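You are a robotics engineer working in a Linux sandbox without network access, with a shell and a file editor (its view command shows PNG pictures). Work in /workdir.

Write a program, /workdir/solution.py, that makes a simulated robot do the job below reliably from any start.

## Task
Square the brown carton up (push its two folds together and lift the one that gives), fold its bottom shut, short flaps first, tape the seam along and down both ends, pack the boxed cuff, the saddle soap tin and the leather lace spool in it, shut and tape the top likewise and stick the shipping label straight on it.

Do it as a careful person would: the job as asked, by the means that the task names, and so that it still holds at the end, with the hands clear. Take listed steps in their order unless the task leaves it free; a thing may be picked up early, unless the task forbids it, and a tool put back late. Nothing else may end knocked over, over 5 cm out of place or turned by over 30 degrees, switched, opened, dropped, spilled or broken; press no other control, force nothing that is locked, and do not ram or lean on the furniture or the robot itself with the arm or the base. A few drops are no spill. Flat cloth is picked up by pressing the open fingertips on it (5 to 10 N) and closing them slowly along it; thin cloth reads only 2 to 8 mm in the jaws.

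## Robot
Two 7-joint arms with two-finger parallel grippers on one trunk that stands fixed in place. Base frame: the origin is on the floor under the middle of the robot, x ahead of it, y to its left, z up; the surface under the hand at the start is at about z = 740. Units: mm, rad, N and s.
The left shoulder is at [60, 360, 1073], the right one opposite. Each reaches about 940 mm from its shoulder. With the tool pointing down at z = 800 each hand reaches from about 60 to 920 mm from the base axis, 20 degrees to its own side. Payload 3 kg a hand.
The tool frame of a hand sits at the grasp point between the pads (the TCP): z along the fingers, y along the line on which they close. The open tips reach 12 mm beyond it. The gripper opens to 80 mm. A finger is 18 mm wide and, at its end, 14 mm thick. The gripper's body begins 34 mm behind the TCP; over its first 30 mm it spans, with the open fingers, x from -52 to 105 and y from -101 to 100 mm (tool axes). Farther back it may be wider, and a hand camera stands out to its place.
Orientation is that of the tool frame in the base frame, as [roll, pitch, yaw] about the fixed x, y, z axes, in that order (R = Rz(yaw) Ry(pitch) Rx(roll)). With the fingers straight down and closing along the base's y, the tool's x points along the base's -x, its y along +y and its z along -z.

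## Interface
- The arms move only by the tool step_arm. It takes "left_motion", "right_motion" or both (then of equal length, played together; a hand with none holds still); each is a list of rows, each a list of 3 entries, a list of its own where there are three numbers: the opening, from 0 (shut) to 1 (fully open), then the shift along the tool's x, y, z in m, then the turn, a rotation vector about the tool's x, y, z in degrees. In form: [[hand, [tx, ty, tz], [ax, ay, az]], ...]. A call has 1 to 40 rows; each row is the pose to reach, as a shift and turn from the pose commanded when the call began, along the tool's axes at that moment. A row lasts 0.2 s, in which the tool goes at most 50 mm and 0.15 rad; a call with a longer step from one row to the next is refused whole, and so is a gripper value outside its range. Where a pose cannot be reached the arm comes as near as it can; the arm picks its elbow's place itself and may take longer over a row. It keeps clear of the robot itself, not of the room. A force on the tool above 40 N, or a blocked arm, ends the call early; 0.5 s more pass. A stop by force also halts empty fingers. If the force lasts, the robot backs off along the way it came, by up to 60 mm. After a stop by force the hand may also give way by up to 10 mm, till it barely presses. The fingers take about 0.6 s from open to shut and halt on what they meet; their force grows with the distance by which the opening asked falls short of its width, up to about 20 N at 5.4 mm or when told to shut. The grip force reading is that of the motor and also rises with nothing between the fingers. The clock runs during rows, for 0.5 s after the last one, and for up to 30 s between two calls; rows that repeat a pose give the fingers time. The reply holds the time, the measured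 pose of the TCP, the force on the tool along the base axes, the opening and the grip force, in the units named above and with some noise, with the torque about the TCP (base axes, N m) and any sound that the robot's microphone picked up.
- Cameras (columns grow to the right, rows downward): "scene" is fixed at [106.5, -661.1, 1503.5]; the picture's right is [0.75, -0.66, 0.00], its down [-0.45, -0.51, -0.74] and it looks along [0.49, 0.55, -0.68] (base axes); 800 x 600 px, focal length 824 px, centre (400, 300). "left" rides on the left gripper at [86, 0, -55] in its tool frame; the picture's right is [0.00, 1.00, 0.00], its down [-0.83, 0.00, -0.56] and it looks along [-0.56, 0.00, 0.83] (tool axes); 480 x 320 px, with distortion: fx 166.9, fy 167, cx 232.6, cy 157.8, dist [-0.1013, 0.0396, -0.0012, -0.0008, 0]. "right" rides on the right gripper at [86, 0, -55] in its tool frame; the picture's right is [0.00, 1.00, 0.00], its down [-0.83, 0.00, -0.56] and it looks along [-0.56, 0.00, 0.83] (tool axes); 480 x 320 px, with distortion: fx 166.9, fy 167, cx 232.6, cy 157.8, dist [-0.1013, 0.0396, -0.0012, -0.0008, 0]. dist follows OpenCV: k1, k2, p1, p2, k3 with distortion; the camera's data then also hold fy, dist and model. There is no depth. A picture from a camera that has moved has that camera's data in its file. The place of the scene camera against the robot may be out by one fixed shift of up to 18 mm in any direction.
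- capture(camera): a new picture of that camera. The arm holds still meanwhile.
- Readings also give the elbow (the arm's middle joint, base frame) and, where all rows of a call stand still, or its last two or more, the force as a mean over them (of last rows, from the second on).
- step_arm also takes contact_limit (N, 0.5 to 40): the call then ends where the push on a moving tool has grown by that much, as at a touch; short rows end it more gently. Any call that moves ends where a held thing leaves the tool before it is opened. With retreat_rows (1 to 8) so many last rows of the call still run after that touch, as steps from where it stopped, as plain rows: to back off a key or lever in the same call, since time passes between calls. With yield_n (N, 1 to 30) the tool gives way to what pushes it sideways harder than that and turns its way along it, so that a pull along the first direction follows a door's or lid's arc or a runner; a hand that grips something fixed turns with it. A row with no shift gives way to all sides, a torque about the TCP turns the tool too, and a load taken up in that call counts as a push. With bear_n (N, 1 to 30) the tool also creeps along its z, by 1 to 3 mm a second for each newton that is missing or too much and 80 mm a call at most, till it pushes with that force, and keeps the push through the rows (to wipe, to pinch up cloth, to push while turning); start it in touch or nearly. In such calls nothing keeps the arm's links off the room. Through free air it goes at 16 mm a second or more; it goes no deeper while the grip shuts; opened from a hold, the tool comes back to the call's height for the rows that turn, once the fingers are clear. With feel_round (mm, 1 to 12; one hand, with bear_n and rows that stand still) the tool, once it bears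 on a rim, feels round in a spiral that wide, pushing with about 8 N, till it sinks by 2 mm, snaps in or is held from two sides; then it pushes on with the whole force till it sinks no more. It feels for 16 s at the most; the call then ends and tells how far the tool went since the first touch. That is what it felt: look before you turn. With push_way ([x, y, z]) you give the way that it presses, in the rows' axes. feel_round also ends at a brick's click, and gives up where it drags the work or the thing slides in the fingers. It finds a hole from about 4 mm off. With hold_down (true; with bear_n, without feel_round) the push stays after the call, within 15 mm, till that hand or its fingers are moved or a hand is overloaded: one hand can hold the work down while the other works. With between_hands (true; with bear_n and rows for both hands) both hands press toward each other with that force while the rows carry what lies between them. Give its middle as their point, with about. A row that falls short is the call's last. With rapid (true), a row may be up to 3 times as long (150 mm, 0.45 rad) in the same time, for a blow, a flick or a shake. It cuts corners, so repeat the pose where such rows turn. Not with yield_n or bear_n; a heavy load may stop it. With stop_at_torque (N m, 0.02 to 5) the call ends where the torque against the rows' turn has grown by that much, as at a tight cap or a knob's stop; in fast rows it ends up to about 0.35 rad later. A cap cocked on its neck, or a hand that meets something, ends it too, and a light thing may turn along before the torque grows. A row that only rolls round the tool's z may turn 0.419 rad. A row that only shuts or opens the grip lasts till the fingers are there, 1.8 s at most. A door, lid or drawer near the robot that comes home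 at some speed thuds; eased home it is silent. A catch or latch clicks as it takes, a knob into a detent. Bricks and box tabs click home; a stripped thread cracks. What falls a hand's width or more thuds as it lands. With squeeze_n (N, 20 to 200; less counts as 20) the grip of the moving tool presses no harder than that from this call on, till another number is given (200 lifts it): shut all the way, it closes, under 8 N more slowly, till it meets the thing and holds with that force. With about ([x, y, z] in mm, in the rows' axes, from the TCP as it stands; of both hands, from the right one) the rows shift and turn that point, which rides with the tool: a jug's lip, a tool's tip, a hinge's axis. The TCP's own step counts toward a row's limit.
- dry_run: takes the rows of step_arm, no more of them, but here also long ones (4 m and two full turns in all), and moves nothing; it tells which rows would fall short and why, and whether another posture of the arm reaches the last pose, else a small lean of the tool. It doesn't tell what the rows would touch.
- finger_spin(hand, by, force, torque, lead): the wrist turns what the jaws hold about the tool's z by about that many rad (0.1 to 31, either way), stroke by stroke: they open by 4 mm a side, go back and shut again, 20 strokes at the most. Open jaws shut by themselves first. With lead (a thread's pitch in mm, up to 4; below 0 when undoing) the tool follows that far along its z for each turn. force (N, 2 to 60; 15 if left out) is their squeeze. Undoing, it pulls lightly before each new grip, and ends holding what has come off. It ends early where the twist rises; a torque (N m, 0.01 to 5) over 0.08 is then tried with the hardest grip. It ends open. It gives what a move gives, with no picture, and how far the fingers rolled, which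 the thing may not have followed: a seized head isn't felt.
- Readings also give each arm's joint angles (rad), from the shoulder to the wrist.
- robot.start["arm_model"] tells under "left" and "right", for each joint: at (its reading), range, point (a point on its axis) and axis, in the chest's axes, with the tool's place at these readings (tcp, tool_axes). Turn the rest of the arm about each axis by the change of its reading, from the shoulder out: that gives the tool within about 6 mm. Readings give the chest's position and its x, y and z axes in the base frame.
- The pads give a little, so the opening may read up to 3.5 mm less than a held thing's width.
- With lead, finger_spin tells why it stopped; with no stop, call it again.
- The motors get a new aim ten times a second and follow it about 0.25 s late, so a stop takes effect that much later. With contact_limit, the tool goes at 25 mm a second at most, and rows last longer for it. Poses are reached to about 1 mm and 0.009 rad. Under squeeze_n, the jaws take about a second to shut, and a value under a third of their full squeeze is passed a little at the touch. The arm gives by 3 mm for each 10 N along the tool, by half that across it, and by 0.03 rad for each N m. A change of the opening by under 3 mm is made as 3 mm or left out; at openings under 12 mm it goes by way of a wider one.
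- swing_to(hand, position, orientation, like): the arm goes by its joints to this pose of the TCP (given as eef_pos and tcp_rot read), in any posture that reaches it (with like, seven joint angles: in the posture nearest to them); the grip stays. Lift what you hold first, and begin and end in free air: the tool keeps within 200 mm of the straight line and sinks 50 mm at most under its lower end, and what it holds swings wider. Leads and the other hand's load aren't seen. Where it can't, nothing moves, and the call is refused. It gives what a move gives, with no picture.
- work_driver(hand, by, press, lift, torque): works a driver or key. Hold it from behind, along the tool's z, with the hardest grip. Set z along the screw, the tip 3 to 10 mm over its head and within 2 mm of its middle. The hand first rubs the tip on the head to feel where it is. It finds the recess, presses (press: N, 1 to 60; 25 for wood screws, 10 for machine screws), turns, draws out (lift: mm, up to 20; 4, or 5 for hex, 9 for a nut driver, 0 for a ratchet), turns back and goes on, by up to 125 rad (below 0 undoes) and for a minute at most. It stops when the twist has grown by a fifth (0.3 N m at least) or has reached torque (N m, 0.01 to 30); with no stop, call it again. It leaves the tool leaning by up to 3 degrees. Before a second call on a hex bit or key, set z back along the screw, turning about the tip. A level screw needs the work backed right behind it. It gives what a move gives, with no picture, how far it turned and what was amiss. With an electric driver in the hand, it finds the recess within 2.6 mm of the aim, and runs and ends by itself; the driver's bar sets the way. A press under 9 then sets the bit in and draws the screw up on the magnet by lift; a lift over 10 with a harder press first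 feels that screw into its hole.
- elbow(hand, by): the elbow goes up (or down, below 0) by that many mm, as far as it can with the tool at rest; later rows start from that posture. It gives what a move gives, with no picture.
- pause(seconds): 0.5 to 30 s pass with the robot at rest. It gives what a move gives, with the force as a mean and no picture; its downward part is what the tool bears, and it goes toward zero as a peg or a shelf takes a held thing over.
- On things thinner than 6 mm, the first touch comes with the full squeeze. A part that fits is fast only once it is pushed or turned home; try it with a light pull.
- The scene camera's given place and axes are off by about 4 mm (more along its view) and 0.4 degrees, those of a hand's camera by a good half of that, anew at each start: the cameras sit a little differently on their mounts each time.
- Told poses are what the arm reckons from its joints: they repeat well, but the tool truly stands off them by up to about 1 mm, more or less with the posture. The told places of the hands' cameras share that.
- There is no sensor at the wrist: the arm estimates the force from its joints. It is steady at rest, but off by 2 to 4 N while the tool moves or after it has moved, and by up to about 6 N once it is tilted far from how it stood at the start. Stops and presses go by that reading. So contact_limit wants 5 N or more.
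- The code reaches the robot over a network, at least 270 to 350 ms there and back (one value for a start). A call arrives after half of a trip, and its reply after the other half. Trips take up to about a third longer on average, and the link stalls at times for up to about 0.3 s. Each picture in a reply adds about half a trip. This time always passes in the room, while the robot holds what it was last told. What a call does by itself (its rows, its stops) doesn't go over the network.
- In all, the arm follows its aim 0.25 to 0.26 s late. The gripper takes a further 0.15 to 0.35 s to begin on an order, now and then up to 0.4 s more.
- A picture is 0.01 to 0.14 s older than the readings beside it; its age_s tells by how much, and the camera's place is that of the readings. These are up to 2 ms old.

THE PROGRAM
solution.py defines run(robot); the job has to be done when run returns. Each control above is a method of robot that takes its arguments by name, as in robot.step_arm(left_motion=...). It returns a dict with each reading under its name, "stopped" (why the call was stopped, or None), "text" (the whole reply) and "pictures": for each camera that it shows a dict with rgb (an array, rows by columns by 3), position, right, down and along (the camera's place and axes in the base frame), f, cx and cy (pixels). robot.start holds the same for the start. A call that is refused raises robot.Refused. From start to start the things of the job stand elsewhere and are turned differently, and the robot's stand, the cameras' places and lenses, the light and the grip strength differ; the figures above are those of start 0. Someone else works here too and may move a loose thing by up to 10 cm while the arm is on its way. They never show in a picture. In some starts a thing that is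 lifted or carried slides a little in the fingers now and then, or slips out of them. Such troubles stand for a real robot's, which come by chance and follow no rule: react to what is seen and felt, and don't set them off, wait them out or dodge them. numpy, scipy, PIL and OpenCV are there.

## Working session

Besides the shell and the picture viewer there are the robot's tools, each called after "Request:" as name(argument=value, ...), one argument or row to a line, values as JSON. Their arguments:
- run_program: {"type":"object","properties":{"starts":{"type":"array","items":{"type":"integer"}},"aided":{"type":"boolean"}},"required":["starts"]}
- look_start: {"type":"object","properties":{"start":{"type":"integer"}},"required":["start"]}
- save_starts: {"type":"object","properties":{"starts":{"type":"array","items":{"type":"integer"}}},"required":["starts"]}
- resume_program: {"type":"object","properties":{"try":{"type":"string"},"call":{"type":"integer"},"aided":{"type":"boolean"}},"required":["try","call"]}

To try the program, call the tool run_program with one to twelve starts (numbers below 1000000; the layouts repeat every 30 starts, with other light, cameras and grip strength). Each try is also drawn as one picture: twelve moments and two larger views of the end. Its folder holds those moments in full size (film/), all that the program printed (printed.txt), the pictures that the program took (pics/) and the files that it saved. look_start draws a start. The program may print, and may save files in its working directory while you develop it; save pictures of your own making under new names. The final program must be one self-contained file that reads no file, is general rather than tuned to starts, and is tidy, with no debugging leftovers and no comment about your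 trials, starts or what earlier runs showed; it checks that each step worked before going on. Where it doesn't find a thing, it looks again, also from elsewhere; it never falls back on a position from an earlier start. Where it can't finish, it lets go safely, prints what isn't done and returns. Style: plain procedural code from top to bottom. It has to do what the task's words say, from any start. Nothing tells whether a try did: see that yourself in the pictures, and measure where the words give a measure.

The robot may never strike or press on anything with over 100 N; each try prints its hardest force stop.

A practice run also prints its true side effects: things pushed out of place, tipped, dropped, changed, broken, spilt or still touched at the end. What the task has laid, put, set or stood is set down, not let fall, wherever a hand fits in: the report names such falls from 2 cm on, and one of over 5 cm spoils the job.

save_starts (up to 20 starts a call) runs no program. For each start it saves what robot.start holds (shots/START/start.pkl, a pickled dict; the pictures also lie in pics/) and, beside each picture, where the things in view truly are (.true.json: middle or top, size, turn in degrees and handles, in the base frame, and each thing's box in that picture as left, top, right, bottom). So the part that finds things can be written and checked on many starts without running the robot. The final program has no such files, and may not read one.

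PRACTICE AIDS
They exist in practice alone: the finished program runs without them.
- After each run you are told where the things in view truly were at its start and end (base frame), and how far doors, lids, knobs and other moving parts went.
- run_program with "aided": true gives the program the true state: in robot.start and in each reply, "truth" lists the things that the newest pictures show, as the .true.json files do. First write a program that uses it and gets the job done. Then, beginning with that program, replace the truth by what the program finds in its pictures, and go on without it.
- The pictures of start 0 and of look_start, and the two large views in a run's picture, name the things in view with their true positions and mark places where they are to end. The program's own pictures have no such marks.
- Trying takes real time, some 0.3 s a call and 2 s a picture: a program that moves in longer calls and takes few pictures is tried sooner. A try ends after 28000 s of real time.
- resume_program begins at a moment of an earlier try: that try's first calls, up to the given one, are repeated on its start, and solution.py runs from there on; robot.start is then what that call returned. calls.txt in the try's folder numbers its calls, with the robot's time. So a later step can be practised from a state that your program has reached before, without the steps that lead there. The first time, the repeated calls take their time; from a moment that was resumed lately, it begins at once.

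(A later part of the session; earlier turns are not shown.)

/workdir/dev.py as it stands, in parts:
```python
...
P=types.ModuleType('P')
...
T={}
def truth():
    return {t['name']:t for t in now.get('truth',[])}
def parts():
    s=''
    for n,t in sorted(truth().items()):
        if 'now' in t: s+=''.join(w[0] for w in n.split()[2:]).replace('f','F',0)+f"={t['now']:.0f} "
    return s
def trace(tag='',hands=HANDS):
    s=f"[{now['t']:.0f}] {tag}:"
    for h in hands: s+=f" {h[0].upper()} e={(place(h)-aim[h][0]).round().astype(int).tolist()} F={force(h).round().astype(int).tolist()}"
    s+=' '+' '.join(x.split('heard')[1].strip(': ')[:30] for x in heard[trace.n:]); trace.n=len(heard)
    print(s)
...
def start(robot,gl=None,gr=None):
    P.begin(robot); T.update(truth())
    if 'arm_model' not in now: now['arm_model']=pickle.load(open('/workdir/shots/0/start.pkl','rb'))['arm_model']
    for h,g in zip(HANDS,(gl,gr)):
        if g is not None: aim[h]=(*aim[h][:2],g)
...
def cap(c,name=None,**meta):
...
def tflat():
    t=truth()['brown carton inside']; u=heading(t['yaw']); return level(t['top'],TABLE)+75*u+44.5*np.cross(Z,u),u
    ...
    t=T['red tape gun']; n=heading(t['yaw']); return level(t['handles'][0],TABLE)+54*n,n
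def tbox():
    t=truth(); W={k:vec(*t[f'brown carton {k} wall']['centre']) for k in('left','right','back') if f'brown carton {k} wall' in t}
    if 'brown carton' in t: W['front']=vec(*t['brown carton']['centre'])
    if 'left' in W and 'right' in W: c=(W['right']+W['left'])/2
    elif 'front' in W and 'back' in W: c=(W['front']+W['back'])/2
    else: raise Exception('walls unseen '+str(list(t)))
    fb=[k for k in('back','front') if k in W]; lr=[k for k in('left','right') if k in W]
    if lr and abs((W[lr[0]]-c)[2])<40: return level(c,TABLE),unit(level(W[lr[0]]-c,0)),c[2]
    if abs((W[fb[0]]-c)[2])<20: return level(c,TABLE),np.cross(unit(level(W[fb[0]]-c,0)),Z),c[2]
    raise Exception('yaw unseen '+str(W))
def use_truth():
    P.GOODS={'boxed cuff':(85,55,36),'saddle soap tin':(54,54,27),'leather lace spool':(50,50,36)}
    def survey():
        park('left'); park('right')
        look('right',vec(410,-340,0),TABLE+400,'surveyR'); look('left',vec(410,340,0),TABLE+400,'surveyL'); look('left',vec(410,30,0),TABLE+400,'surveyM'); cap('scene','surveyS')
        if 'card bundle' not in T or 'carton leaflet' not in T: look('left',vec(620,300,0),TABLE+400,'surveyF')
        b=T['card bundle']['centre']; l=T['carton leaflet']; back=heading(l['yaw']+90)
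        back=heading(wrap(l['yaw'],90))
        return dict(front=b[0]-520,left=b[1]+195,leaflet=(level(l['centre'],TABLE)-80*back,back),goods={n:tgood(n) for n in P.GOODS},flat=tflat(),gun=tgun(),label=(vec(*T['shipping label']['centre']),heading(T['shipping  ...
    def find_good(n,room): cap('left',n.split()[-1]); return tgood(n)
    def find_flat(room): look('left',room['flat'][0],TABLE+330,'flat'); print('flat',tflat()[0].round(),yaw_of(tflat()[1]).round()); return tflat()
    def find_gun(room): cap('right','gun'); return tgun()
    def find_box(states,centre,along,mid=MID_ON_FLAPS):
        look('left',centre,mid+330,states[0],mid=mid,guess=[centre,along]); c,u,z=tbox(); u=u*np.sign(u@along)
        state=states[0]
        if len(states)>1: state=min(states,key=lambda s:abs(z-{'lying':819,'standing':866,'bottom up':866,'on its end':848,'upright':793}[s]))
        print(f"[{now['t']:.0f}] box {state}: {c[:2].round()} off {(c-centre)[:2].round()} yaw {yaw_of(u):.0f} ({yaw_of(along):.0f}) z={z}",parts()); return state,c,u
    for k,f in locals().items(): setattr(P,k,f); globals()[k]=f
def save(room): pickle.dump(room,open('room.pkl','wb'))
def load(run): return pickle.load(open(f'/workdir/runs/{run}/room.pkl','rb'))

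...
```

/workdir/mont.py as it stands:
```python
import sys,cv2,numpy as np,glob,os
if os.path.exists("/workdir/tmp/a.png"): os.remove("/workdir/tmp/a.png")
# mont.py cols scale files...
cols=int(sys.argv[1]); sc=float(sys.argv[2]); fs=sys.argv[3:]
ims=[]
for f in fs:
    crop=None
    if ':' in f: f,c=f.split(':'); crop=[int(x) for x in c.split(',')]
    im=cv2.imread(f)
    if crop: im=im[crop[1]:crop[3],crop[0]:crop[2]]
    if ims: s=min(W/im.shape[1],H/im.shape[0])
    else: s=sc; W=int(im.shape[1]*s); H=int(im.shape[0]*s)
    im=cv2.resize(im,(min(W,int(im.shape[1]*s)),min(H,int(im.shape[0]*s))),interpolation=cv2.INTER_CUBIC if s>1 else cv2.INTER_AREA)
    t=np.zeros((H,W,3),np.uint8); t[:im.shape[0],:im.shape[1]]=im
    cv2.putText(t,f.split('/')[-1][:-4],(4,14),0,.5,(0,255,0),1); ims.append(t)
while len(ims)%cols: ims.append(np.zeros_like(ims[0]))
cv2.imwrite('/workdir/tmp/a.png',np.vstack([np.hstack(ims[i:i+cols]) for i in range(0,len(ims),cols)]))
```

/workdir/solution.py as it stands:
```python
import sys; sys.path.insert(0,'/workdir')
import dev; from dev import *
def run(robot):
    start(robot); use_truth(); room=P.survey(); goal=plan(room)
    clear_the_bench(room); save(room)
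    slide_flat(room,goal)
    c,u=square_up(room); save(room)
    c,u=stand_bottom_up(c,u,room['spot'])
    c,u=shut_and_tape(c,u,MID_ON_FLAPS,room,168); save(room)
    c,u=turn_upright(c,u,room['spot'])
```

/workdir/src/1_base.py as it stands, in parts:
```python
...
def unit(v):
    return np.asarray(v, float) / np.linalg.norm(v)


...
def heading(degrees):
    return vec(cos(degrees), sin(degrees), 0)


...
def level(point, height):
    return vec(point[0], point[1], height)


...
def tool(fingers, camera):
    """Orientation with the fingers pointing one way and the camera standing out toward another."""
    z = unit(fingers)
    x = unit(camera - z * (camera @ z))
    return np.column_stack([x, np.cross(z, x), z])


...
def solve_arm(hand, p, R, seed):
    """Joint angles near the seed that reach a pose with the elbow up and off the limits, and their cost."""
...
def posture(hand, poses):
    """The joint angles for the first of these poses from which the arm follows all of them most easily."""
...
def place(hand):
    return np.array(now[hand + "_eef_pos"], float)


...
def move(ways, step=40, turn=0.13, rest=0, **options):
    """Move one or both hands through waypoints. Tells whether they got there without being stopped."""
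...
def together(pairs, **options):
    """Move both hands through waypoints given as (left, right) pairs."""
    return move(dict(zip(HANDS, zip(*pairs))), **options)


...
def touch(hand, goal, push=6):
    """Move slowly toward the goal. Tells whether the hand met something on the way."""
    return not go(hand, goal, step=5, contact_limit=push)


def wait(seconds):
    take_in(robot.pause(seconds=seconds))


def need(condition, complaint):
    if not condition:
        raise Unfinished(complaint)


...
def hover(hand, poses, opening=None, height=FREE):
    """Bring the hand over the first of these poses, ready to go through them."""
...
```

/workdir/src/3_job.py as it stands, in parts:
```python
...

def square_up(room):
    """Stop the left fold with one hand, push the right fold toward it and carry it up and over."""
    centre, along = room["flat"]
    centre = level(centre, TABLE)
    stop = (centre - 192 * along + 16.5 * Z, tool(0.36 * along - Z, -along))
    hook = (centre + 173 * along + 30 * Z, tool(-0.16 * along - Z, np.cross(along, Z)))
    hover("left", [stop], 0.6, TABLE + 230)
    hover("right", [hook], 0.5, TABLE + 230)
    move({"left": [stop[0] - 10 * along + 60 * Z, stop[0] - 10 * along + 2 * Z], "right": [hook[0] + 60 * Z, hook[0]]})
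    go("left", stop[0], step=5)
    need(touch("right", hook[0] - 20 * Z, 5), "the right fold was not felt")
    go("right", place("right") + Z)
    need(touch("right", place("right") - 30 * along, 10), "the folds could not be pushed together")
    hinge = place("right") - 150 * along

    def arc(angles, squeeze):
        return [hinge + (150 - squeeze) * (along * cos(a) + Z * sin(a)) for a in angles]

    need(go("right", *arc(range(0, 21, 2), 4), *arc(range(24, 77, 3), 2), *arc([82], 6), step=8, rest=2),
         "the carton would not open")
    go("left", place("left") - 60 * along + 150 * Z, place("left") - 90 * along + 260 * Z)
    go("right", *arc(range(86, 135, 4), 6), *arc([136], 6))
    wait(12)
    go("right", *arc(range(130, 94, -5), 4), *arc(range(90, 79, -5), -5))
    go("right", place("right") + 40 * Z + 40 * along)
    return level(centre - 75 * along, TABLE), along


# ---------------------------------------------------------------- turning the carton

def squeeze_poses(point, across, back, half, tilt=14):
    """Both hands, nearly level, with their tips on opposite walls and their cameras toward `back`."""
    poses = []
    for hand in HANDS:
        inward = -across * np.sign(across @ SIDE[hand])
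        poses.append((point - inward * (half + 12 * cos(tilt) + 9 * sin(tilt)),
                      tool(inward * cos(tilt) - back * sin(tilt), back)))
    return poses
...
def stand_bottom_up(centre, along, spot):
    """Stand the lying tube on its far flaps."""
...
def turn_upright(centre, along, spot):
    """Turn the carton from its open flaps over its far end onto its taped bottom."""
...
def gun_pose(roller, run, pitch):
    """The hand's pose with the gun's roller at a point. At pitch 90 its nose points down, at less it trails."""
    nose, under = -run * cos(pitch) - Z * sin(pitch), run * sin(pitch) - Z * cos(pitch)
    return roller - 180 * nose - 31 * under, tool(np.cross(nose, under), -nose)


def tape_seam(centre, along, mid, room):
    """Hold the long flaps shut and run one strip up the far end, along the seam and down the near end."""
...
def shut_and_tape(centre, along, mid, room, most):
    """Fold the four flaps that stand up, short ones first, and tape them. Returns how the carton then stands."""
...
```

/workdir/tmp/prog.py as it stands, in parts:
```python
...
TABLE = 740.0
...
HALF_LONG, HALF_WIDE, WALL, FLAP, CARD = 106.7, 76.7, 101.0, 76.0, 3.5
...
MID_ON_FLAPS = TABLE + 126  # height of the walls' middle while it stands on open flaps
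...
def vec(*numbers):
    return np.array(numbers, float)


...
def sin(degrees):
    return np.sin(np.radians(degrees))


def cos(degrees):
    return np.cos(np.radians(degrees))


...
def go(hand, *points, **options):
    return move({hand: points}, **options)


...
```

```bash
cd /workdir && tail -16 runs/049_start26/calls.txt | tr '\n' ';'; python3 mont.py 2 1 runs/049_start26/film/$(ls runs/049_start26/film | tail -3 | head -1) runs/049_start26/film/$(ls runs/049_start26/film | tail -1); ls runs/049_start26/film; cat runs/009_start26/solution.py | cut -c1-240; cat runs/009_start26/printed.txt | cut -c1-200 | head -30
```

```text
73 135.6 s swing_to;74 137.3 s step_arm;75 141.1 s swing_to;76 143.2 s step_arm;77 144.5 s step_arm;78 145.0 s capture;79 149.5 s swing_to;80 151.4 s step_arm;81 153.8 s swing_to;82 155.9 s step_arm;83 158.0 s step_arm;84 159.4 s step_arm;85 161.1 s step_arm;86 162.2 s step_arm;87 164.6 s step_arm;88 170.5 s step_arm;00_0s.png
01_13s.png
02_27s.png
03_41s.png
04_53s.png
05_68s.png
06_87s.png
07_100s.png
08_114s.png
09_129s.png
10_154s.png
11_171s.png
import sys; sys.path.insert(0,'/workdir')
from lib import *
def run(robot):
    init(robot)
    C=V(500,20,740); u=-Y
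    P=C-u*75
    go('left',(P+Z*100,down(),1)); go('left',P+Z*32); go('left',P,contact_limit=8,tag='touch')
    P=pos('left')-Z*2
    go('left',P,hold=2,tag='press')
    go('left',(P,down(20)),w=.05,tag='turn');carton()
    go('left',(P,down(0)),w=.05,tag='turn');carton()
    go('left',P+V(-30,50,0),v=10,tag='slide');carton()
    go('left',pos('left')+Z*100); cap('scene'); carton()
    t=truth()['brown carton']; u=rot(Z,t['yaw'])@X; C=V(*t['centre'][:2],740)+u*75; v=np.cross(Z,u)
    RL=framex(unit(-Z+u*0.36),-u); RR=frame(unit(-Z-u*0.16),-u)
    if RR[0,0]>0: RR=RR@rot(Z,180)
    move(left=[(C-u*200+Z*120,RL,.6)],right=[(C+u*175+Z*120,RR,.5)],tag='over')
    move(left=[(C-u*200+Z*18)],right=[(C+u*172+Z*30)],tag='low')
    go('left',C-u*192+Z*16.5)
    go('right',C+u*172,contact_limit=5,tag='tr'); 
    p=pos('right')+Z*1
    go('right',p)
    go('right',p-u*30,contact_limit=10,tag='push'); carton(); cap('scene','a')
    p0=pos('right')
    arc=lambda a,d=0: p0-u*(150*(1-np.cos(np.radians(a))))+Z*150*np.sin(np.radians(a))-d*(u*np.cos(np.radians(a))+Z*np.sin(np.radians(a)))
    go('right',arc(0,4),tag='sq')
    for a in (5,10,20,30,45,60,75):
        go('right',arc(a,4 if a<25 else 2),v=8,tag=str(a)); cap('scene','c%d'%a); carton()
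[5] touch L p=[500.9, 94.4, 764.4] e=[0.0, 0.0, 0.0] a=0.0 F=[-1.0, 1.0, 2.4] g=80.0  STOP:stopped in row 1 (left hand): the force on the tool changed by as much as was asked; the c
[7] press L p=[501.0, 94.6, 764.0] e=[0.1, 0.2, 1.6] a=0.2 F=[-1.6, -0.7, 4.6] g=80.0 
[9] turn L p=[500.4, 94.9, 764.1] e=[-0.5, 0.5, 1.7] a=0.2 F=[0.0, 2.5, 4.8] g=80.0 
 c=[501.0, 95.0, 742.0] yaw=-90.0 tilt=0 bbf=0 btf=0 bw=178 fbf=0 ftf=0 lbf=0 ltf=0 lw=2 
[11] turn L p=[501.4, 94.6, 764.0] e=[0.5, 0.2, 1.6] a=0.4 F=[2.0, 1.1, 3.6] g=80.0 
 c=[499.0, 95.0, 742.0] yaw=-90.0 tilt=0 bbf=0 btf=0 bw=178 fbf=0 ftf=0 lbf=0 ltf=0 lw=2 
[14] slide L p=[470.7, 143.7, 763.8] e=[-0.2, -0.7, 1.4] a=0.5 F=[-0.7, -2.4, 5.7] g=80.0 
 c=[468.0, 140.0, 742.0] yaw=-86.0 tilt=0 bbf=0 btf=0 bw=178 fbf=0 ftf=0 lbf=0 ltf=0 lw=2 
 c=[468.0, 140.0, 742.0] yaw=-86.0 tilt=0 bbf=0 btf=0 bw=178 fbf=0 ftf=0 lbf=0 ltf=0 lw=2 
[19] over L p=[459.0, 265.0, 860.4] e=[-0.3, 0.3, 0.4] a=0.3 F=[-0.3, 0.1, -1.9] g=48.0 R p=[485.5, -109.7, 859.4] e=[0.1, -0.3, -0.6] a=0.3 F=[-1.3, 1.0, 1.6] g=40.0 
[20] low L p=[458.7, 265.3, 759.6] e=[-0.6, 0.6, 1.6] a=0.8 F=[0.1, -0.7, 6.6] g=48.0 R p=[484.9, -106.8, 770.4] e=[-0.3, -0.4, 0.4] a=0.2 F=[-0.6, 4.0, 0.3] g=40.0 
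[23] tr R p=[484.8, -107.0, 757.7] e=[0.0, 0.0, 0.0] a=0.0 F=[-1.4, 2.0, 0.4] g=40.0  STOP:stopped in row 1 (right hand): the force on the tool changed by as much as was asked; the 
[26] push R p=[484.1, -89.6, 758.2] e=[0.0, 0.0, 0.0] a=0.0 F=[-1.3, 1.2, 0.5] g=40.4  STOP:stopped in row 1 (right hand): the force on the tool changed by as much as was asked; the 
 c=[468.0, 146.0, 745.0] yaw=-86.0 tilt=2 bbf=0 btf=0 bw=178 fbf=0 ftf=0 lbf=0 ltf=0 lw=2 
[28] sq R p=[484.3, -87.3, 758.2] e=[0.5, -1.7, 0.0] a=0.4 F=[-0.4, -4.1, 0.6] g=41.1 
[29] 5 R p=[484.4, -87.6, 770.5] e=[0.6, -2.5, -0.4] a=0.4 F=[-1.1, -3.8, -0.2] g=40.9 
 c=[468.0, 148.0, 749.0] yaw=-86.0 tilt=0 bbf=0 btf=0 bw=178 fbf=0 ftf=0 lbf=0 ltf=0 lw=2 
[31] 10 R p=[484.4, -86.6, 783.4] e=[0.7, -3.2, -0.2] a=0.3 F=[-1.8, -4.1, -0.9] g=41.2 
 c=[468.0, 148.0, 752.0] yaw=-86.0 tilt=2 bbf=0 btf=0 bw=178 fbf=0 ftf=0 lbf=0 ltf=0 lw=2 
[33] 20 R p=[484.0, -81.7, 808.8] e=[0.8, -4.9, 0.7] a=0.2 F=[0.0, -11.1, 1.4] g=42.0 
 c=[468.0, 151.0, 760.0] yaw=-86.0 tilt=6 bbf=0 btf=0 bw=178 fbf=0 ftf=0 lbf=0 ltf=0 lw=2 
[36] 30 R p=[482.8, -70.4, 832.3] e=[0.2, -2.6, 0.1] a=0.3 F=[-1.0, -4.3, 0.8] g=40.8 
 c=[468.0, 147.0, 746.0] yaw=-86.0 tilt=2 bbf=0 btf=0 bw=149 fbf=0 ftf=0 lbf=0 ltf=0 lw=31 rbf=0 
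[38] 45 R p=[481.6, -46.5, 864.4] e=[0.7, -2.1, 1.5] a=0.4 F=[-1.0, -1.7, 2.2] g=40.6 
 c=[468.0, 145.0, 745.0] yaw=-86.0 tilt=2 bbf=0 btf=0 bw=133 fbf=0 ftf=0 lbf=0 ltf=0 lw=47 rbf=0 
[40] 60 R p=[479.0, -15.9, 888.1] e=[0.2, -2.1, 1.7] a=0.4 F=[-1.2, -3.5, 6.4] g=40.6 
 c=[468.0, 145.0, 746.0] yaw=-86.0 tilt=2 bbf=0 btf=0 bw=118 fbf=0 ftf=0 lbf=0 ltf=0 lw=62 rbf=0 
[43] 75 R p=[477.1, 19.1, 904.7] e=[0.8, -2.7, 3.5] a=0.2 F=[0.1, -5.3, 4.8] g=40.8 
 c=[469.0, 137.0, 745.0] yaw=-86.0 tilt=2 bbf=0 btf=0 bw=101 fbf=0 ftf=0 lbf=0 ltf=0 lw=79 rbf=0 
```

View /workdir/runs/049_start26/film.png

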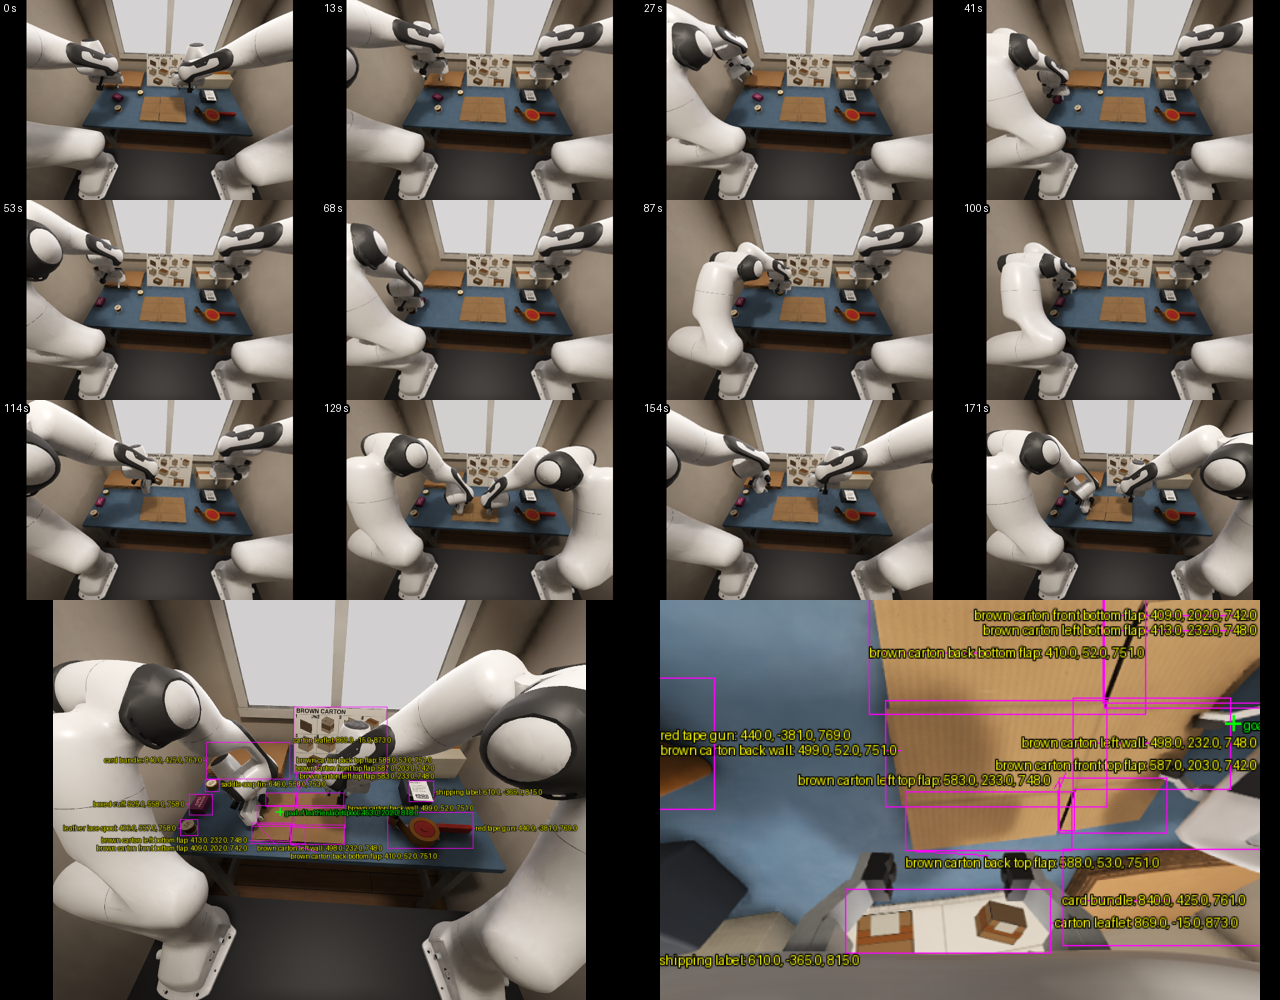

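```bash
cd /workdir && python3 - <<'E'
s=open('src/3_job.py').read()
a=s.index("def square_up(room):"); b=s.index("# ---------------------------------------------------------------- turning the carton")
s=s[:a]+'''def square_up(room):
    """Stop the left fold with one hand, push the right fold toward it and carry it up and over."""
    centre, along = room["flat"]
    centre = level(centre, TABLE)
    stop, upright = centre - 205 * along + 12 * Z, tool(-Z, -along)
    hook = (centre + 173 * along + 30 * Z, tool(-0.16 * along - Z, np.cross(along, Z)))
    hover("left", [(stop, upright)], 0.6, TABLE + 230)
    hover("right", [hook], 0.5, TABLE + 230)
    move({"left": [stop + 60 * Z, stop + 9 * Z], "right": [hook[0] + 60 * Z, hook[0]]})
    need(touch("left", stop - 6 * Z, 5), "the table was not felt")
    stop = level(centre - 189 * along, place("left")[2] + 1.5)
    go("left", level(place("left"), stop[2]), stop, step=5)
    need(touch("right", hook[0] - 20 * Z, 5), "the right fold was not felt")
    go("right", place("right") + Z)
    need(touch("right", place("right") - 30 * along, 10), "the folds could not be pushed together")
    hinge = place("right") - 150 * along

    def arc(angle):
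        squeeze = np.interp(angle, (20, 24, 76, 82), (4, 2, 2, 6))
        return hinge + (150 - squeeze) * (along * cos(angle) + Z * sin(angle))

    def giving_way(angle):
        lean = np.interp(angle, (36, 66), (0, 22))
        return stop - 10 * sin(lean) * along + 7 * sin(lean) * Z, tool(along * sin(lean) - Z * cos(lean), -along)

    need(together([(giving_way(a), arc(a)) for a in [*range(0, 21, 2), *range(22, 83, 3)]], step=9, rest=2),
         "the carton would not open")
    trace("open")
    go("left", place("left") - 60 * along + 150 * Z, place("left") - 90 * along + 260 * Z)
    go("right", *map(arc, [*range(86, 135, 4), 136]))
    wait(12)
    go("right", *[arc(a) + (2 if a > 92 else 11) * Z for a in range(130, 79, -5)])
    go("right", place("right") + 40 * Z + 40 * along)
    return level(centre - 75 * along, TABLE), along


'''+s[b:]
open('src/3_job.py','w').write(s)
E
cat > solution.py <<'E'
import sys; sys.path.insert(0,'/workdir')
import dev; from dev import *
def run(robot):
    start(robot,1,0); use_truth(); room=load('049_start26'); room['flat']=tflat()
    c,u=square_up(room); save(room)
    c,u=stand_bottom_up(c,u,room['spot'])
    c,u=shut_and_tape(c,u,MID_ON_FLAPS,room,168); save(room)
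    c,u=turn_upright(c,u,room['spot'])
E
```

```text
(no output)
```

Request:
resume_program(
  try="049_start26",
  call=78,
  aided=true,
)

```text
start 26: the program crashed; ended at 377 s after 88 calls; force stops 0; side effects: none; picture: runs/050_start26/film.png
truly, at the start (base frame, mm): brown carton middle [500.0, 95.0, 742.0], turned -90.0 degrees; boxed cuff middle [588.0, 428.0, 758.0], turned -116.0 degrees; brown carton inside top [455.0, 95.0, 818.0], turned -90.0 degrees; saddle soap tin middle [660.0, 239.0, 753.0], turned -30.0 degrees; leather lace spool middle [465.0, 386.0, 758.0], turned 152.0 degrees; shipping label middle [610.0, -365.0, 815.0], turned -90.0 degrees; brown carton back wall middle [500.0, -55.0, 751.0], turned to 178.0 degrees (shut 90.0, open 0.0); brown carton back bottom flap middle [411.0, -55.0, 751.0], turned to 0.0 degrees (shut 90.0, open 0.0); brown carton back top flap middle [589.0, -55.0, 751.0], turned to 0.0 degrees (shut 90.0, open 0.0); red tape gun middle [440.0, -381.0, 769.0], turned 90.0 degrees; brown carton front bottom flap middle [411.0, 95.0, 742.0], turned to 0.0 degrees (shut 90.0, open 0.0); brown carton front top flap middle [589.0, 95.0, 742.0], turned to 0.0 degrees (shut 90.0, open 0.0); brown carton left wall middle [500.0, 125.0, 748.0], turned to 2.0 degrees (shut 90.0, open 0.0); label feeder middle [636.0, -365.0, 777.0], turned -90.0 degrees; brown carton left bottom flap middle [415.0, 125.0, 748.0], turned to 0.0 degrees (shut 90.0, open 0.0); brown carton left top flap middle [585.0, 125.0, 748.0], turned to 0.0 degrees (shut 90.0, open 0.0)
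truly, at the end (base frame, mm): boxed cuff middle [525.0, 558.0, 758.0], turned 180.0 degrees; brown carton inside top [496.0, 70.0, 911.0], turned 180.0 degrees; saddle soap tin middle [646.0, 558.0, 753.0], turned -30.0 degrees; leather lace spool middle [406.0, 557.0, 758.0], turned 152.0 degrees; shipping label middle [610.0, -365.0, 815.0], turned -90.0 degrees; brown carton front bottom flap middle [497.0, 119.0, 943.0], turned to 46.9 degrees (shut 90.0, open 0.0); brown carton back bottom flap middle [490.0, 20.0, 944.0], turned to 45.2 degrees (shut 90.0, open 0.0); brown carton left bottom flap middle [562.0, 71.0, 907.0], turned to 99.1 degrees (shut 90.0, open 0.0); brown carton right bottom flap middle [424.0, 68.0, 907.0], turned to 99.2 degrees (shut 90.0, open 0.0); brown carton left wall middle [600.0, 69.0, 866.0], turned to 87.4 degrees (shut 90.0, open 0.0); brown carton back wall middle [490.0, -7.0, 866.0], turned to 92.6 degrees (shut 90.0, open 0.0); brown carton right wall middle [386.0, 70.0, 866.0], turned to 87.4 degrees (shut 90.0, open 0.0); red tape gun middle [440.0, -381.0, 769.0], turned 90.0 degrees; brown carton left top flap middle [600.0, 69.0, 782.0], turned to -0.0 degrees (shut 90.0, open 0.0); brown carton back top flap middle [490.0, -7.0, 778.0], turned to 0.1 degrees (shut 90.0, open 0.0); brown carton right top flap middle [386.0, 70.0, 782.0], turned to -0.0 degrees (shut 90.0, open 0.0)
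truly, parts that move: brown carton back wall turns from 90 (shut) to 0 (open) degrees: 178 at the start, 45 to 178 on the way, 92.6 at the end; brown carton back bottom flap turns from 90 (shut) to 0 (open) degrees: 0 at the start, -0.2 to 78.4 on the way, 45.2 at the end; brown carton back top flap turns from 90 (shut) to 0 (open) degrees: 0 at the start, -0.1 to 0.4 on the way, 0.1 at the end; brown carton front bottom flap turns from 90 (shut) to 0 (open) degrees: 0 at the start, 0 to 81.2 on the way, 46.9 at the end; brown carton front top flap turns from 90 (shut) to 0 (open) degrees: 0 at the start, -0.1 to 0.9 on the way, 0.9 at the end; brown carton left wall turns from 90 (shut) to 0 (open) degrees: 2 at the start, 2 to 135 on the way, 87.4 at the end; brown carton left bottom flap turns from 90 (shut) to 0 (open) degrees: 0 at the start, 0 to 162.7 on the way, 99.1 at the end; brown carton left top flap turns from 90 (shut) to 0 (open) degrees: 0 at the start, 0 to 0 on the way, -0 at the end
[175] open: L e=[2, 7, 1] F=[0, 14, -2] R e=[1, -2, 7] F=[-1, -6, 15] 
[211] box lying: [498. 157.] off [2. 1.] yaw -90 (-90) z=819.0 bbf=0 btf=0 bw=88 ftf=0 lbf=-0 ltf=-0 lw=92 rbf=0 rtf=-0 rw=92 
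[258] box standing: [490.  70.] off [ -4. -44.] yaw -90 (-90) z=866.0 bbf=0 btf=0 bw=90 fbf=0 lbf=-0 ltf=-0 lw=90 rbf=0 rw=90 
[309] box short flaps in: [490.  70.] off [0. 0.] yaw -90 (-90) z=866.0 bbf=0 btf=-0 bw=90 fbf=0 lbf=99 ltf=-0 lw=90 rbf=99 rw=90 
[343] box short flaps in: [493.  70.] off [ 3. -0.] yaw 180 (-180) z=866.0 bbf=-0 bw=93 fbf=0 ftf=1 lbf=99 ltf=-0 lw=87 rbf=99 rw=87 
Traceback (most recent call last):
  File "solution.py", line 7, in run
    c,u=shut_and_tape(c,u,MID_ON_FLAPS,room,168); save(room)
        ~~~~~~~~~~~~~^^^^^^^^^^^^^^^^^^^^^^^^^^^
  File "prog.py", line 720, in shut_and_tape
    _, centre, along = find_box(("half shut",), centre, along, mid)
                       ~~~~~~~~^^^^^^^^^^^^^^^^^^^^^^^^^^^^^^^^^^^^
  File "/workdir/dev.py", line 83, in find_box
    look('left',centre,mid+330,states[0],mid=mid,guess=[centre,along]); c,u,z=tbox(); u=u*np.sign(u@along)
                                                                              ~~~~^^
  File "/workdir/dev.py", line 65, in tbox
    else: raise Exception('walls unseen '+str(list(t)))
          ^^^^^^^^^^^^^^^^^^^^^^^^^^^^^^^^^^^^^^^^^^^^^
Exception: walls unseen ['boxed cuff', 'brown carton inside', 'saddle soap tin', 'leather lace spool', 'shipping label', 'brown carton front bottom flap', 'brown carton back bottom flap', 'brown carton left bottom flap', 'brown carton right bottom flap', 'brown carton left wall', 'brown carton back wall', 'red tape gun', 'brown carton left top flap', 'brown carton front top flap', 'brown carton back top flap', 'label feeder']
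```

```bash
cd /workdir && python3 - <<'E'
s=open('dev.py').read()
a=s.index("def tbox():"); b=s.index("def use_truth")
s=s[:a]+'''def tbox():
    W={}
    for cam in (None,'scene','right'):
        if cam: cap(cam)
        t=truth(); W.update({k:vec(*t[f'brown carton {k} wall']['centre']) for k in('left','right','back') if f'brown carton {k} wall' in t})
        if 'brown carton' in t: W['front']=vec(*t['brown carton']['centre'])
        if len(W)>=3: break
    fb=[k for k in('back','front') if k in W]; lr=[k for k in('left','right') if k in W]
    if len(lr)==2: c=(W['right']+W['left'])/2
    elif len(fb)==2: c=(W['front']+W['back'])/2
    elif fb and lr:
        d=W[lr[0]]-W[fb[0]]; u=heading(T['brown carton inside']['yaw']); c=W[lr[0]]-u*np.sign(u@d)*HALF_LONG
    else: raise Exception('walls unseen '+str(list(t)))
    if lr and abs((W[lr[0]]-c)[2])<40: return level(c,TABLE),unit(level(W[lr[0]]-c,0)),c[2]
    if abs((W[fb[0]]-c)[2])<20: return level(c,TABLE),np.cross(unit(level(W[fb[0]]-c,0)),Z),c[2]
    raise Exception('yaw unseen '+str(W))
'''+s[b:]
s=s.replace("c,u,z=tbox(); u=u*np.sign(u@along)","ps=parts(); c,u,z=tbox(); u=u*np.sign(u@along)").replace('z={z}",parts())','z={z}",ps)')
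open('dev.py','w').write(s)
E
tail -2 runs/050_start26/calls.txt
cat > solution.py <<'E'
import sys; sys.path.insert(0,'/workdir')
import dev; from dev import *
def run(robot):
    start(robot,1,1); use_truth(); room=load('050_start26'); save(room)
    _,c,u=P.find_box(('half shut',),vec(493,70,740),X)
    tape_seam(c,u,MID_ON_FLAPS,room)
    _,c,u=P.find_box(('shut',),c,u)
    c,u=turn_upright(c,u,room['spot'])
E
```

```text
165 375.9 s step_arm
166 376.3 s capture
```

Request:
resume_program(
  try="050_start26",
  call=166,
  aided=true,
)

```text
start 26: the program crashed; ended at 407 s after 15 calls; force stops 0; side effects: order gun is still touched; picture: runs/051_start26/film.png
truly, at the start (base frame, mm): brown carton middle [500.0, 95.0, 742.0], turned -90.0 degrees; boxed cuff middle [588.0, 428.0, 758.0], turned -116.0 degrees; brown carton inside top [455.0, 95.0, 818.0], turned -90.0 degrees; saddle soap tin middle [660.0, 239.0, 753.0], turned -30.0 degrees; leather lace spool middle [465.0, 386.0, 758.0], turned 152.0 degrees; shipping label middle [610.0, -365.0, 815.0], turned -90.0 degrees; brown carton back wall middle [500.0, -55.0, 751.0], turned to 178.0 degrees (shut 90.0, open 0.0); brown carton back bottom flap middle [411.0, -55.0, 751.0], turned to 0.0 degrees (shut 90.0, open 0.0); brown carton back top flap middle [589.0, -55.0, 751.0], turned to 0.0 degrees (shut 90.0, open 0.0); red tape gun middle [440.0, -381.0, 769.0], turned 90.0 degrees; brown carton front bottom flap middle [411.0, 95.0, 742.0], turned to 0.0 degrees (shut 90.0, open 0.0); brown carton front top flap middle [589.0, 95.0, 742.0], turned to 0.0 degrees (shut 90.0, open 0.0); brown carton left wall middle [500.0, 125.0, 748.0], turned to 2.0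 degrees (shut 90.0, open 0.0); label feeder middle [636.0, -365.0, 777.0], turned -90.0 degrees; brown carton left bottom flap middle [415.0, 125.0, 748.0], turned to 0.0 degrees (shut 90.0, open 0.0); brown carton left top flap middle [585.0, 125.0, 748.0], turned to 0.0 degrees (shut 90.0, open 0.0)
truly, at the end (base frame, mm): brown carton middle [497.0, 147.0, 866.0], turned 180.0 degrees; boxed cuff middle [525.0, 558.0, 758.0], turned 180.0 degrees; brown carton inside top [496.0, 70.0, 911.0], turned 180.0 degrees; saddle soap tin middle [646.0, 558.0, 753.0], turned -30.0 degrees; leather lace spool middle [406.0, 557.0, 758.0], turned 152.0 degrees; shipping label middle [610.0, -365.0, 815.0], turned -90.0 degrees; red tape gun middle [666.0, -128.0, 1108.0], turned 175.0 degrees; brown carton front bottom flap middle [497.0, 119.0, 943.0], turned to 46.9 degrees (shut 90.0, open 0.0); brown carton back bottom flap middle [490.0, 20.0, 944.0], turned to 45.2 degrees (shut 90.0, open 0.0); brown carton left bottom flap middle [562.0, 71.0, 907.0], turned to 99.1 degrees (shut 90.0, open 0.0); brown carton right bottom flap middle [424.0, 68.0, 907.0], turned to 99.2 degrees (shut 90.0, open 0.0); brown carton left wall middle [600.0, 69.0, 866.0], turned to 87.4 degrees (shut 90.0, open 0.0); brown carton back wall middle [490.0, -7.0, 866.0], turned to 92.6 degrees (shut 90.0, open 0.0); brown carton right wall middle [386.0, 70.0, 866.0], turned to 87.4 degrees (shut 90.0, open 0.0); brown carton left top flap middle [600.0, 69.0, 782.0], turned to -0.0 degrees (shut 90.0, open 0.0); brown carton right top flap middle [386.0, 70.0, 782.0], turned to -0.0 degrees (shut 90.0, open 0.0)
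truly, parts that move: brown carton back wall turns from 90 (shut) to 0 (open) degrees: 178 at the start, 45 to 178 on the way, 92.6 at the end; brown carton back bottom flap turns from 90 (shut) to 0 (open) degrees: 0 at the start, -0.2 to 78.4 on the way, 45.2 at the end; brown carton back top flap turns from 90 (shut) to 0 (open) degrees: 0 at the start, -0.1 to 0.4 on the way, 0.1 at the end; brown carton front bottom flap turns from 90 (shut) to 0 (open) degrees: 0 at the start, 0 to 81.2 on the way, 46.9 at the end; brown carton front top flap turns from 90 (shut) to 0 (open) degrees: 0 at the start, -0.1 to 0.9 on the way, 0.9 at the end; brown carton left wall turns from 90 (shut) to 0 (open) degrees: 2 at the start, 2 to 135 on the way, 87.4 at the end; brown carton left bottom flap turns from 90 (shut) to 0 (open) degrees: 0 at the start, 0 to 162.7 on the way, 99.1 at the end; brown carton left top flap turns from 90 (shut) to 0 (open) degrees: 0 at the start, 0 to 0 on the way, -0 at the end
[379] box half shut: [493.  70.] off [ 0. -0.] yaw -0 (0) z=866.0 bbf=45 btf=0 bw=93 fbf=47 ftf=1 lbf=99 ltf=-0 lw=87 rbf=99 rw=87 
!! [405] ['tape_seam:677'] None ['right hand out of reach, approached as far as the arm can: row 28 (row 28: joint 2, 7 at its end (1 is at the shoulder); short by 4.0 mm and 0.035 rad)']
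!! [407] ['swing:260', 'tape_seam:678'] None ['right hand out of reach, approached as far as the arm can: row 1 (row 1: joint 2, 7 at its end (1 is at the shoulder); short by 11.0 mm and 0.105 rad)']
Traceback (most recent call last):
  File "solution.py", line 6, in run
    tape_seam(c,u,MID_ON_FLAPS,room)
    ~~~~~~~~~^^^^^^^^^^^^^^^^^^^^^^^
  File "prog.py", line 678, in tape_seam
    swing("right", ready[0] - 170 * Y, ready[1], [up_far_end[0], along_seam[1], down_near_end[-1]])
    ~~~~~^^^^^^^^^^^^^^^^^^^^^^^^^^^^^^^^^^^^^^^^^^^^^^^^^^^^^^^^^^^^^^^^^^^^^^^^^^^^^^^^^^^^^^^^^^
  File "prog.py", line 260, in swing
    need(go(hand, (p, R)), f"the {hand} hand could not get to {p.round()}")
    ~~~~^^^^^^^^^^^^^^^^^^^^^^^^^^^^^^^^^^^^^^^^^^^^^^^^^^^^^^^^^^^^^^^^^^^
  File "prog.py", line 241, in need
    raise Unfinished(complaint)
P.Unfinished: the right hand could not get to [ 693. -101. 1161.]
```

```bash
cd /workdir && cat tmp/off.py; tail -8 runs/051_start26/calls.txt | tr '\n' ';'; cat runs/027_start26/solution.py | cut -c1-250; grep -n "\[-\?[0-9]\.[0-9]*, " runs/027_start26/printed.txt | cut -c1-200 | head; python3 - <<'E'
import pickle,numpy as np
m=pickle.load(open('/workdir/shots/0/start.pkl','rb'))['arm_model']['right']; print(np.round(m['range'],2).tolist())
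E
```

```text
import sys; sys.path.insert(0,'/workdir')
import os; os.chdir('/workdir/tmp')
import dev; from dev import *
now.update(pickle.load(open('/workdir/shots/0/start.pkl','rb')))
173 386.9 s capture;174 388.3 s step_arm;175 391.4 s step_arm;176 394.1 s step_arm;177 395.5 s step_arm;178 398.7 s step_arm;179 405.2 s step_arm;180 406.8 s step_arm;import sys; sys.path.insert(0,'/workdir')
from lib import *
def run(robot):
    init(robot,.8,0)
    go('left',pos('left')+Z*60,V(540,330,1050))
    R=framex(-Z,-Y); g=V(457,-421,769)
    go('right',(V(420,-300,1080),R),g+Z*150,g+Z*15,tag='over'); print(joints('right'))
    go('right',g-Z*4,contact_limit=5,tag='down'); grip('right',.55); go('right',g+Z*150); cap('scene'); print(truth()['red tape gun'])
    L=V(570,-365,815)
    for n,(eye,rt) in enumerate([(L+V(0,170,25),X),(L+V(-150,0,30),Y),(L+V(-30,0,150),Y)]):
        p,R=campose(eye,L,rt); print(p.round(),R[:,2].round(2)); 
        go('right',(V(480,-300,1000),None,1)); jump('right',p+Z*100,R); go('right',p,tag='l'); cap('right',f'f{n}')
1:[323] over R p=[456.1, -420.1, 783.3] e=[-0.9, 0.9, -0.7] a=0.7 F=[0.3, 3.4, -2.5] g=21.9 
3:[325] down R p=[456.6, -421.4, 769.2] e=[0.0, 0.0, 0.0] a=0.0 F=[-1.3, 2.1, -0.5] g=21.9  STOP:stopped in row 1 (right hand): the force on the tool changed by as much as was asked; the 
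[[-2.86, 2.86], [-1.73, 1.73], [-2.86, 2.86], [0.1, 3.04], [-2.86, 2.86], [-0.58, 3.12], [-3.65, 2.08]]
```

```bash
cd /workdir && for r in 021 022 023 024 025 026; do echo "== $r"; cat runs/${r}_start26/solution.py | cut -c1-220 | tail -n +3; done 2>/dev/null | head -90; grep -h "^\[-\?[0-9]\.[0-9]*, " runs/02[1-6]_start26/printed.txt | head -20
```

```text
== 021
def run(robot):
    init(robot,1,0)
    c=V(498.5,101,919); s=-X
    jump('left',V(420,100,1030),down()); cap('left')
    go('left',(V(420,100,975),None,.8)); go('left',(V(420,100,955),None,.7),(V(420,100,940),None,.5),(V(420,100,933),None,.4),v=6,hold=3,tag='l'); carton()
    go('left',V(420,100,928),v=3,hold=3,tag='l'); carton()
    go('left',V(420,100,925),v=3,hold=3,tag='l'); carton()
    th=85
    go('right',gunpose(c+V(60,-150,100),s,th),gunpose(c+V(90,0,40),s,th),hold=3,tag='up')
    cap('left','a')
    go('right',gunpose(c+V(90,0,0),s,th),contact_limit=10,tag='touch'); cap('left','b'); carton()
    p=pos('right'); print(gunpose(c+V(90,0,12),s,th)[0]-p)
    go('right',p-Z*3,hold=3,tag='more'); carton()
    go('right',p-Z*3+s*60,v=6,hold=3,tag='drag'); cap('left','c'); carton()
    go('right',p+Z*30+s*60,v=6,hold=3,tag='lift'); cap('left','d'); carton(); print(list(truth()))
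== 022
def run(robot):
    init(robot,.4,0)
    c=V(498.5,103,919); s=-X
    cap('left')
    go('left',pos('left')+Z*40,v=8,hold=3,tag='l'); carton()
    go('left',V(420,260,1020),campose(c+V(30,220,90),c+V(40,0,0),-X),tag='l'); cap('left','a'); carton()
    ro=c+V(32,-2,42)
    for th in (85,100,115,130):
        go('right',gunpose(ro,s,th),w=.06,hold=3,tag=f'th{th}'); cap('left',f't{th}'); carton()
    go('right',gunpose(ro+V(-30,0,0),s,130),v=6,hold=3,tag='pull'); cap('left','e'); carton()
== 023
def run(robot):
    init(robot,.4,0)
    c=V(498.5,103,919); s=-X
    cap('left')
    go('left',pos('left')+Z*40,V(420,330,1020),tag='l')
    go('right',*[gunpose(c+V(x,0,8),s,th) for x,th in((28,85),(10,70),(-10,55),(-50,45))],v=8,w=.05,hold=2,tag='roll'); cap('scene'); carton()
    go('left',(V(580,300,1020),down(150)),(V(580,103,960),down(180)),tag='l')
    go('left',V(580,103,926),v=6,hold=2,tag='l'); cap('left','a')
    go('right',gunpose(c+V(-105,0,8),s,40),v=8,hold=2,tag='edge'); carton()
    e=c+V(-108,0,0)
    go('right',*[gunpose(e+(s*np.sin(a)+Z*np.cos(a))*7,s,35) for a in np.radians([30,60,90])],v=4,hold=2,tag='round'); carton(); cap('left','b')
    go('right',gunpose(e+s*5-Z*55,s,35),v=6,hold=2,tag='down'); carton(); cap('scene','c')
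    for th in (45,55,65,75):
        go('right',gunpose(e+s*5-Z*55,s,th),w=.05,hold=2,tag=f'th{th}'); carton()
    cap('scene','d')
    go('right',gunpose(e+s*40-Z*70,s,75),v=6,hold=2,tag='away'); carton()
    go('right',gunpose(e+s*60+Z*50-Y*100,s,75),v=20,hold=2,tag='away'); carton()
    go('left',V(580,103,1000),V(500,300,1020),campose(V(300,230,990),V(420,103,890),-X-Y)); cap('left','e');cap('scene','f')
== 024
def run(robot):
    init(robot,.4,0)
    c=V(498.5,103,919); s=-X
    cap('left')
    go('left',pos('left')+V(-10,0,8),pos('left')+V(-40,30,20),V(400,330,1020),tag='l')
    go('right',*[gunpose(c+V(x,0,8),s,th) for x,th in((28,85),(10,70),(-10,55),(-50,45))],v=8,w=.05,hold=2,tag='roll'); cap('scene'); carton()
    RL=framex(unit(V(0,-1,-1.2)),Y)
    go('left',(V(540,300,1020),RL),(V(540,165,960),RL,.8),tag='l')
    go('left',V(540,165,926),v=6,hold=2,tag='l'); cap('left','a')
    go('right',gunpose(c+V(-105,0,8),s,40),v=8,hold=2,tag='edge'); carton()
    e=c+V(-108,0,0)
    go('right',*[gunpose(e+(s*np.sin(a)+Z*np.cos(a))*7,s,35) for a in np.radians([30,60,90])],v=4,hold=2,tag='round'); carton(); cap('left','b')
    go('right',gunpose(e+s*5-Z*55,s,35),v=6,hold=2,tag='down'); carton(); cap('scene','c')
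    for th in (45,55,65,75):
        go('right',gunpose(e+s*5-Z*55,s,th),w=.05,hold=2,tag=f'th{th}'); carton()
    cap('scene','d')
    go('right',gunpose(e+s*40-Z*70,s,75),v=6,hold=2,tag='away'); carton()
    go('right',gunpose(e+s*60+Z*50-Y*100,s,75),v=20,hold=2,tag='away'); carton()
    go('left',V(540,165,1000),V(500,300,1020),campose(V(330,230,1030),V(420,103,890),-X-Y)); cap('left','e');cap('scene','f')
== 025
def run(robot):
    init(robot,.8,0)
    c=V(498.5,103,919); s=-X
    CMD['left'][0]=V(540,165,927)
    e=c+V(-110,0,0)
    def g(a,h,th,tag,**o):
        go('right',gunpose(e+s*a+Z*h,s,th),hold=2,tag=tag,**{'v':6,'w':.05,**o}); print('   T',torque('right'))
    g(-5,9,40,'edge'); g(8,10,40,'past'); g(18,6,40,'past'); g(18,-12,38,'below'); g(8,-14,38,'in');cap('left','a')
    g(8,-55,38,'down'); cap('left','b')
    for th in (45,52,60,68): g(10,-55,th,f'th{th}')
    cap('left','c')
    g(20,-65,68,'away'); g(35,-75,68,'away'); g(60,-75,68,'away'); cap('left','d')
    go('right',gunpose(e+s*60+Z*50-Y*150,s,75),v=20,hold=2,tag='away'); cap('scene','e'); carton()
== 026
def run(robot):
    init(robot,.8,0)
    c=V(498.5,103,919); s=-X
    CMD['left'][0]=V(540,165,927)
    e=V(390,103,919)
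    def g(a,h,th,tag,**o):
        go('right',gunpose(e+s*a+Z*h,s,th),hold=2,tag=tag,**{'v':6,'w':.05,**o}); print('   T',torque('right'))
    g(-5,9,40,'edge'); g(8,9,40,'past'); g(14,4,38,'past'); g(13,-4,36,'below'); g(8,-8,36,'in'); g(4,-12,36,'in'); g(1,-16,36,'in'); g(1,-30,36,'down')
    g(1,-58,36,'down')
```

```bash
cd /workdir && cat > tmp/t.py <<'E'
from off import *
np.set_printoptions(precision=2,suppress=True,linewidth=200)
for cx,cy in((493,70),(420,170),(420,30),(490,170)):
  for mid in (866,793):
    top=vec(cx,cy,mid+53); run=-X; far=top+108*X; near=top-108*X
    poses=[gun_pose(far+30*X+70*Z,run,100),gun_pose(far-62*Z,run,100),gun_pose(far-65*X+8*Z,run,110),gun_pose(far-160*X+8*Z,run,45),gun_pose(near-60*Z,run,36)]
    c,q=posture('right',poses); print(cx,cy,mid,round(c,2))
    if mid==866 and cy in(70,170) and cx!=490:
      for p,R in poses:
        q,c=solve_arm('right',p,R,q); print('    ',p.round(),q,round(c,2))
E
cd tmp && python3 t.py
```

```text
493 70 866 0.08
     [ 693.   70. 1161.] [0.38 0.49 0.   1.57 1.76 1.24 1.22] 0.0
     [ 663.   70. 1029.] [0.39 0.59 0.   1.72 1.84 1.29 0.97] 0.0
     [ 627.   70. 1086.] [0.42 0.41 0.   1.86 1.85 1.26 1.18] 0.0
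     [ 336.   70. 1076.] [ 0.77 -0.21 -0.01  2.67  2.21  1.12 -0.26] 0.0
     [258.  70. 990.] [ 0.92 -0.08 -0.02  2.82  2.43  1.25 -0.68] 0.07
493 70 793 0.05
420 170 866 0.21
     [ 620.  170. 1161.] [0.59 0.44 0.   1.64 1.88 1.07 1.16] 0.0
     [ 590.  170. 1029.] [0.6  0.55 0.   1.78 2.01 1.15 0.89] 0.0
     [ 554.  170. 1086.] [0.64 0.38 0.   1.89 2.02 1.1  1.11] 0.0
     [ 263.  170. 1076.] [ 1.1  -0.1  -0.01  2.53  2.53  0.96 -0.4 ] 0.01
     [185. 170. 990.] [ 1.19  0.05  0.04  2.63  2.77  1.14 -0.78] 0.19
420 170 793 0.21
420 30 866 0.35
420 30 793 0.27
490 170 866 0.05
490 170 793 0.05
```

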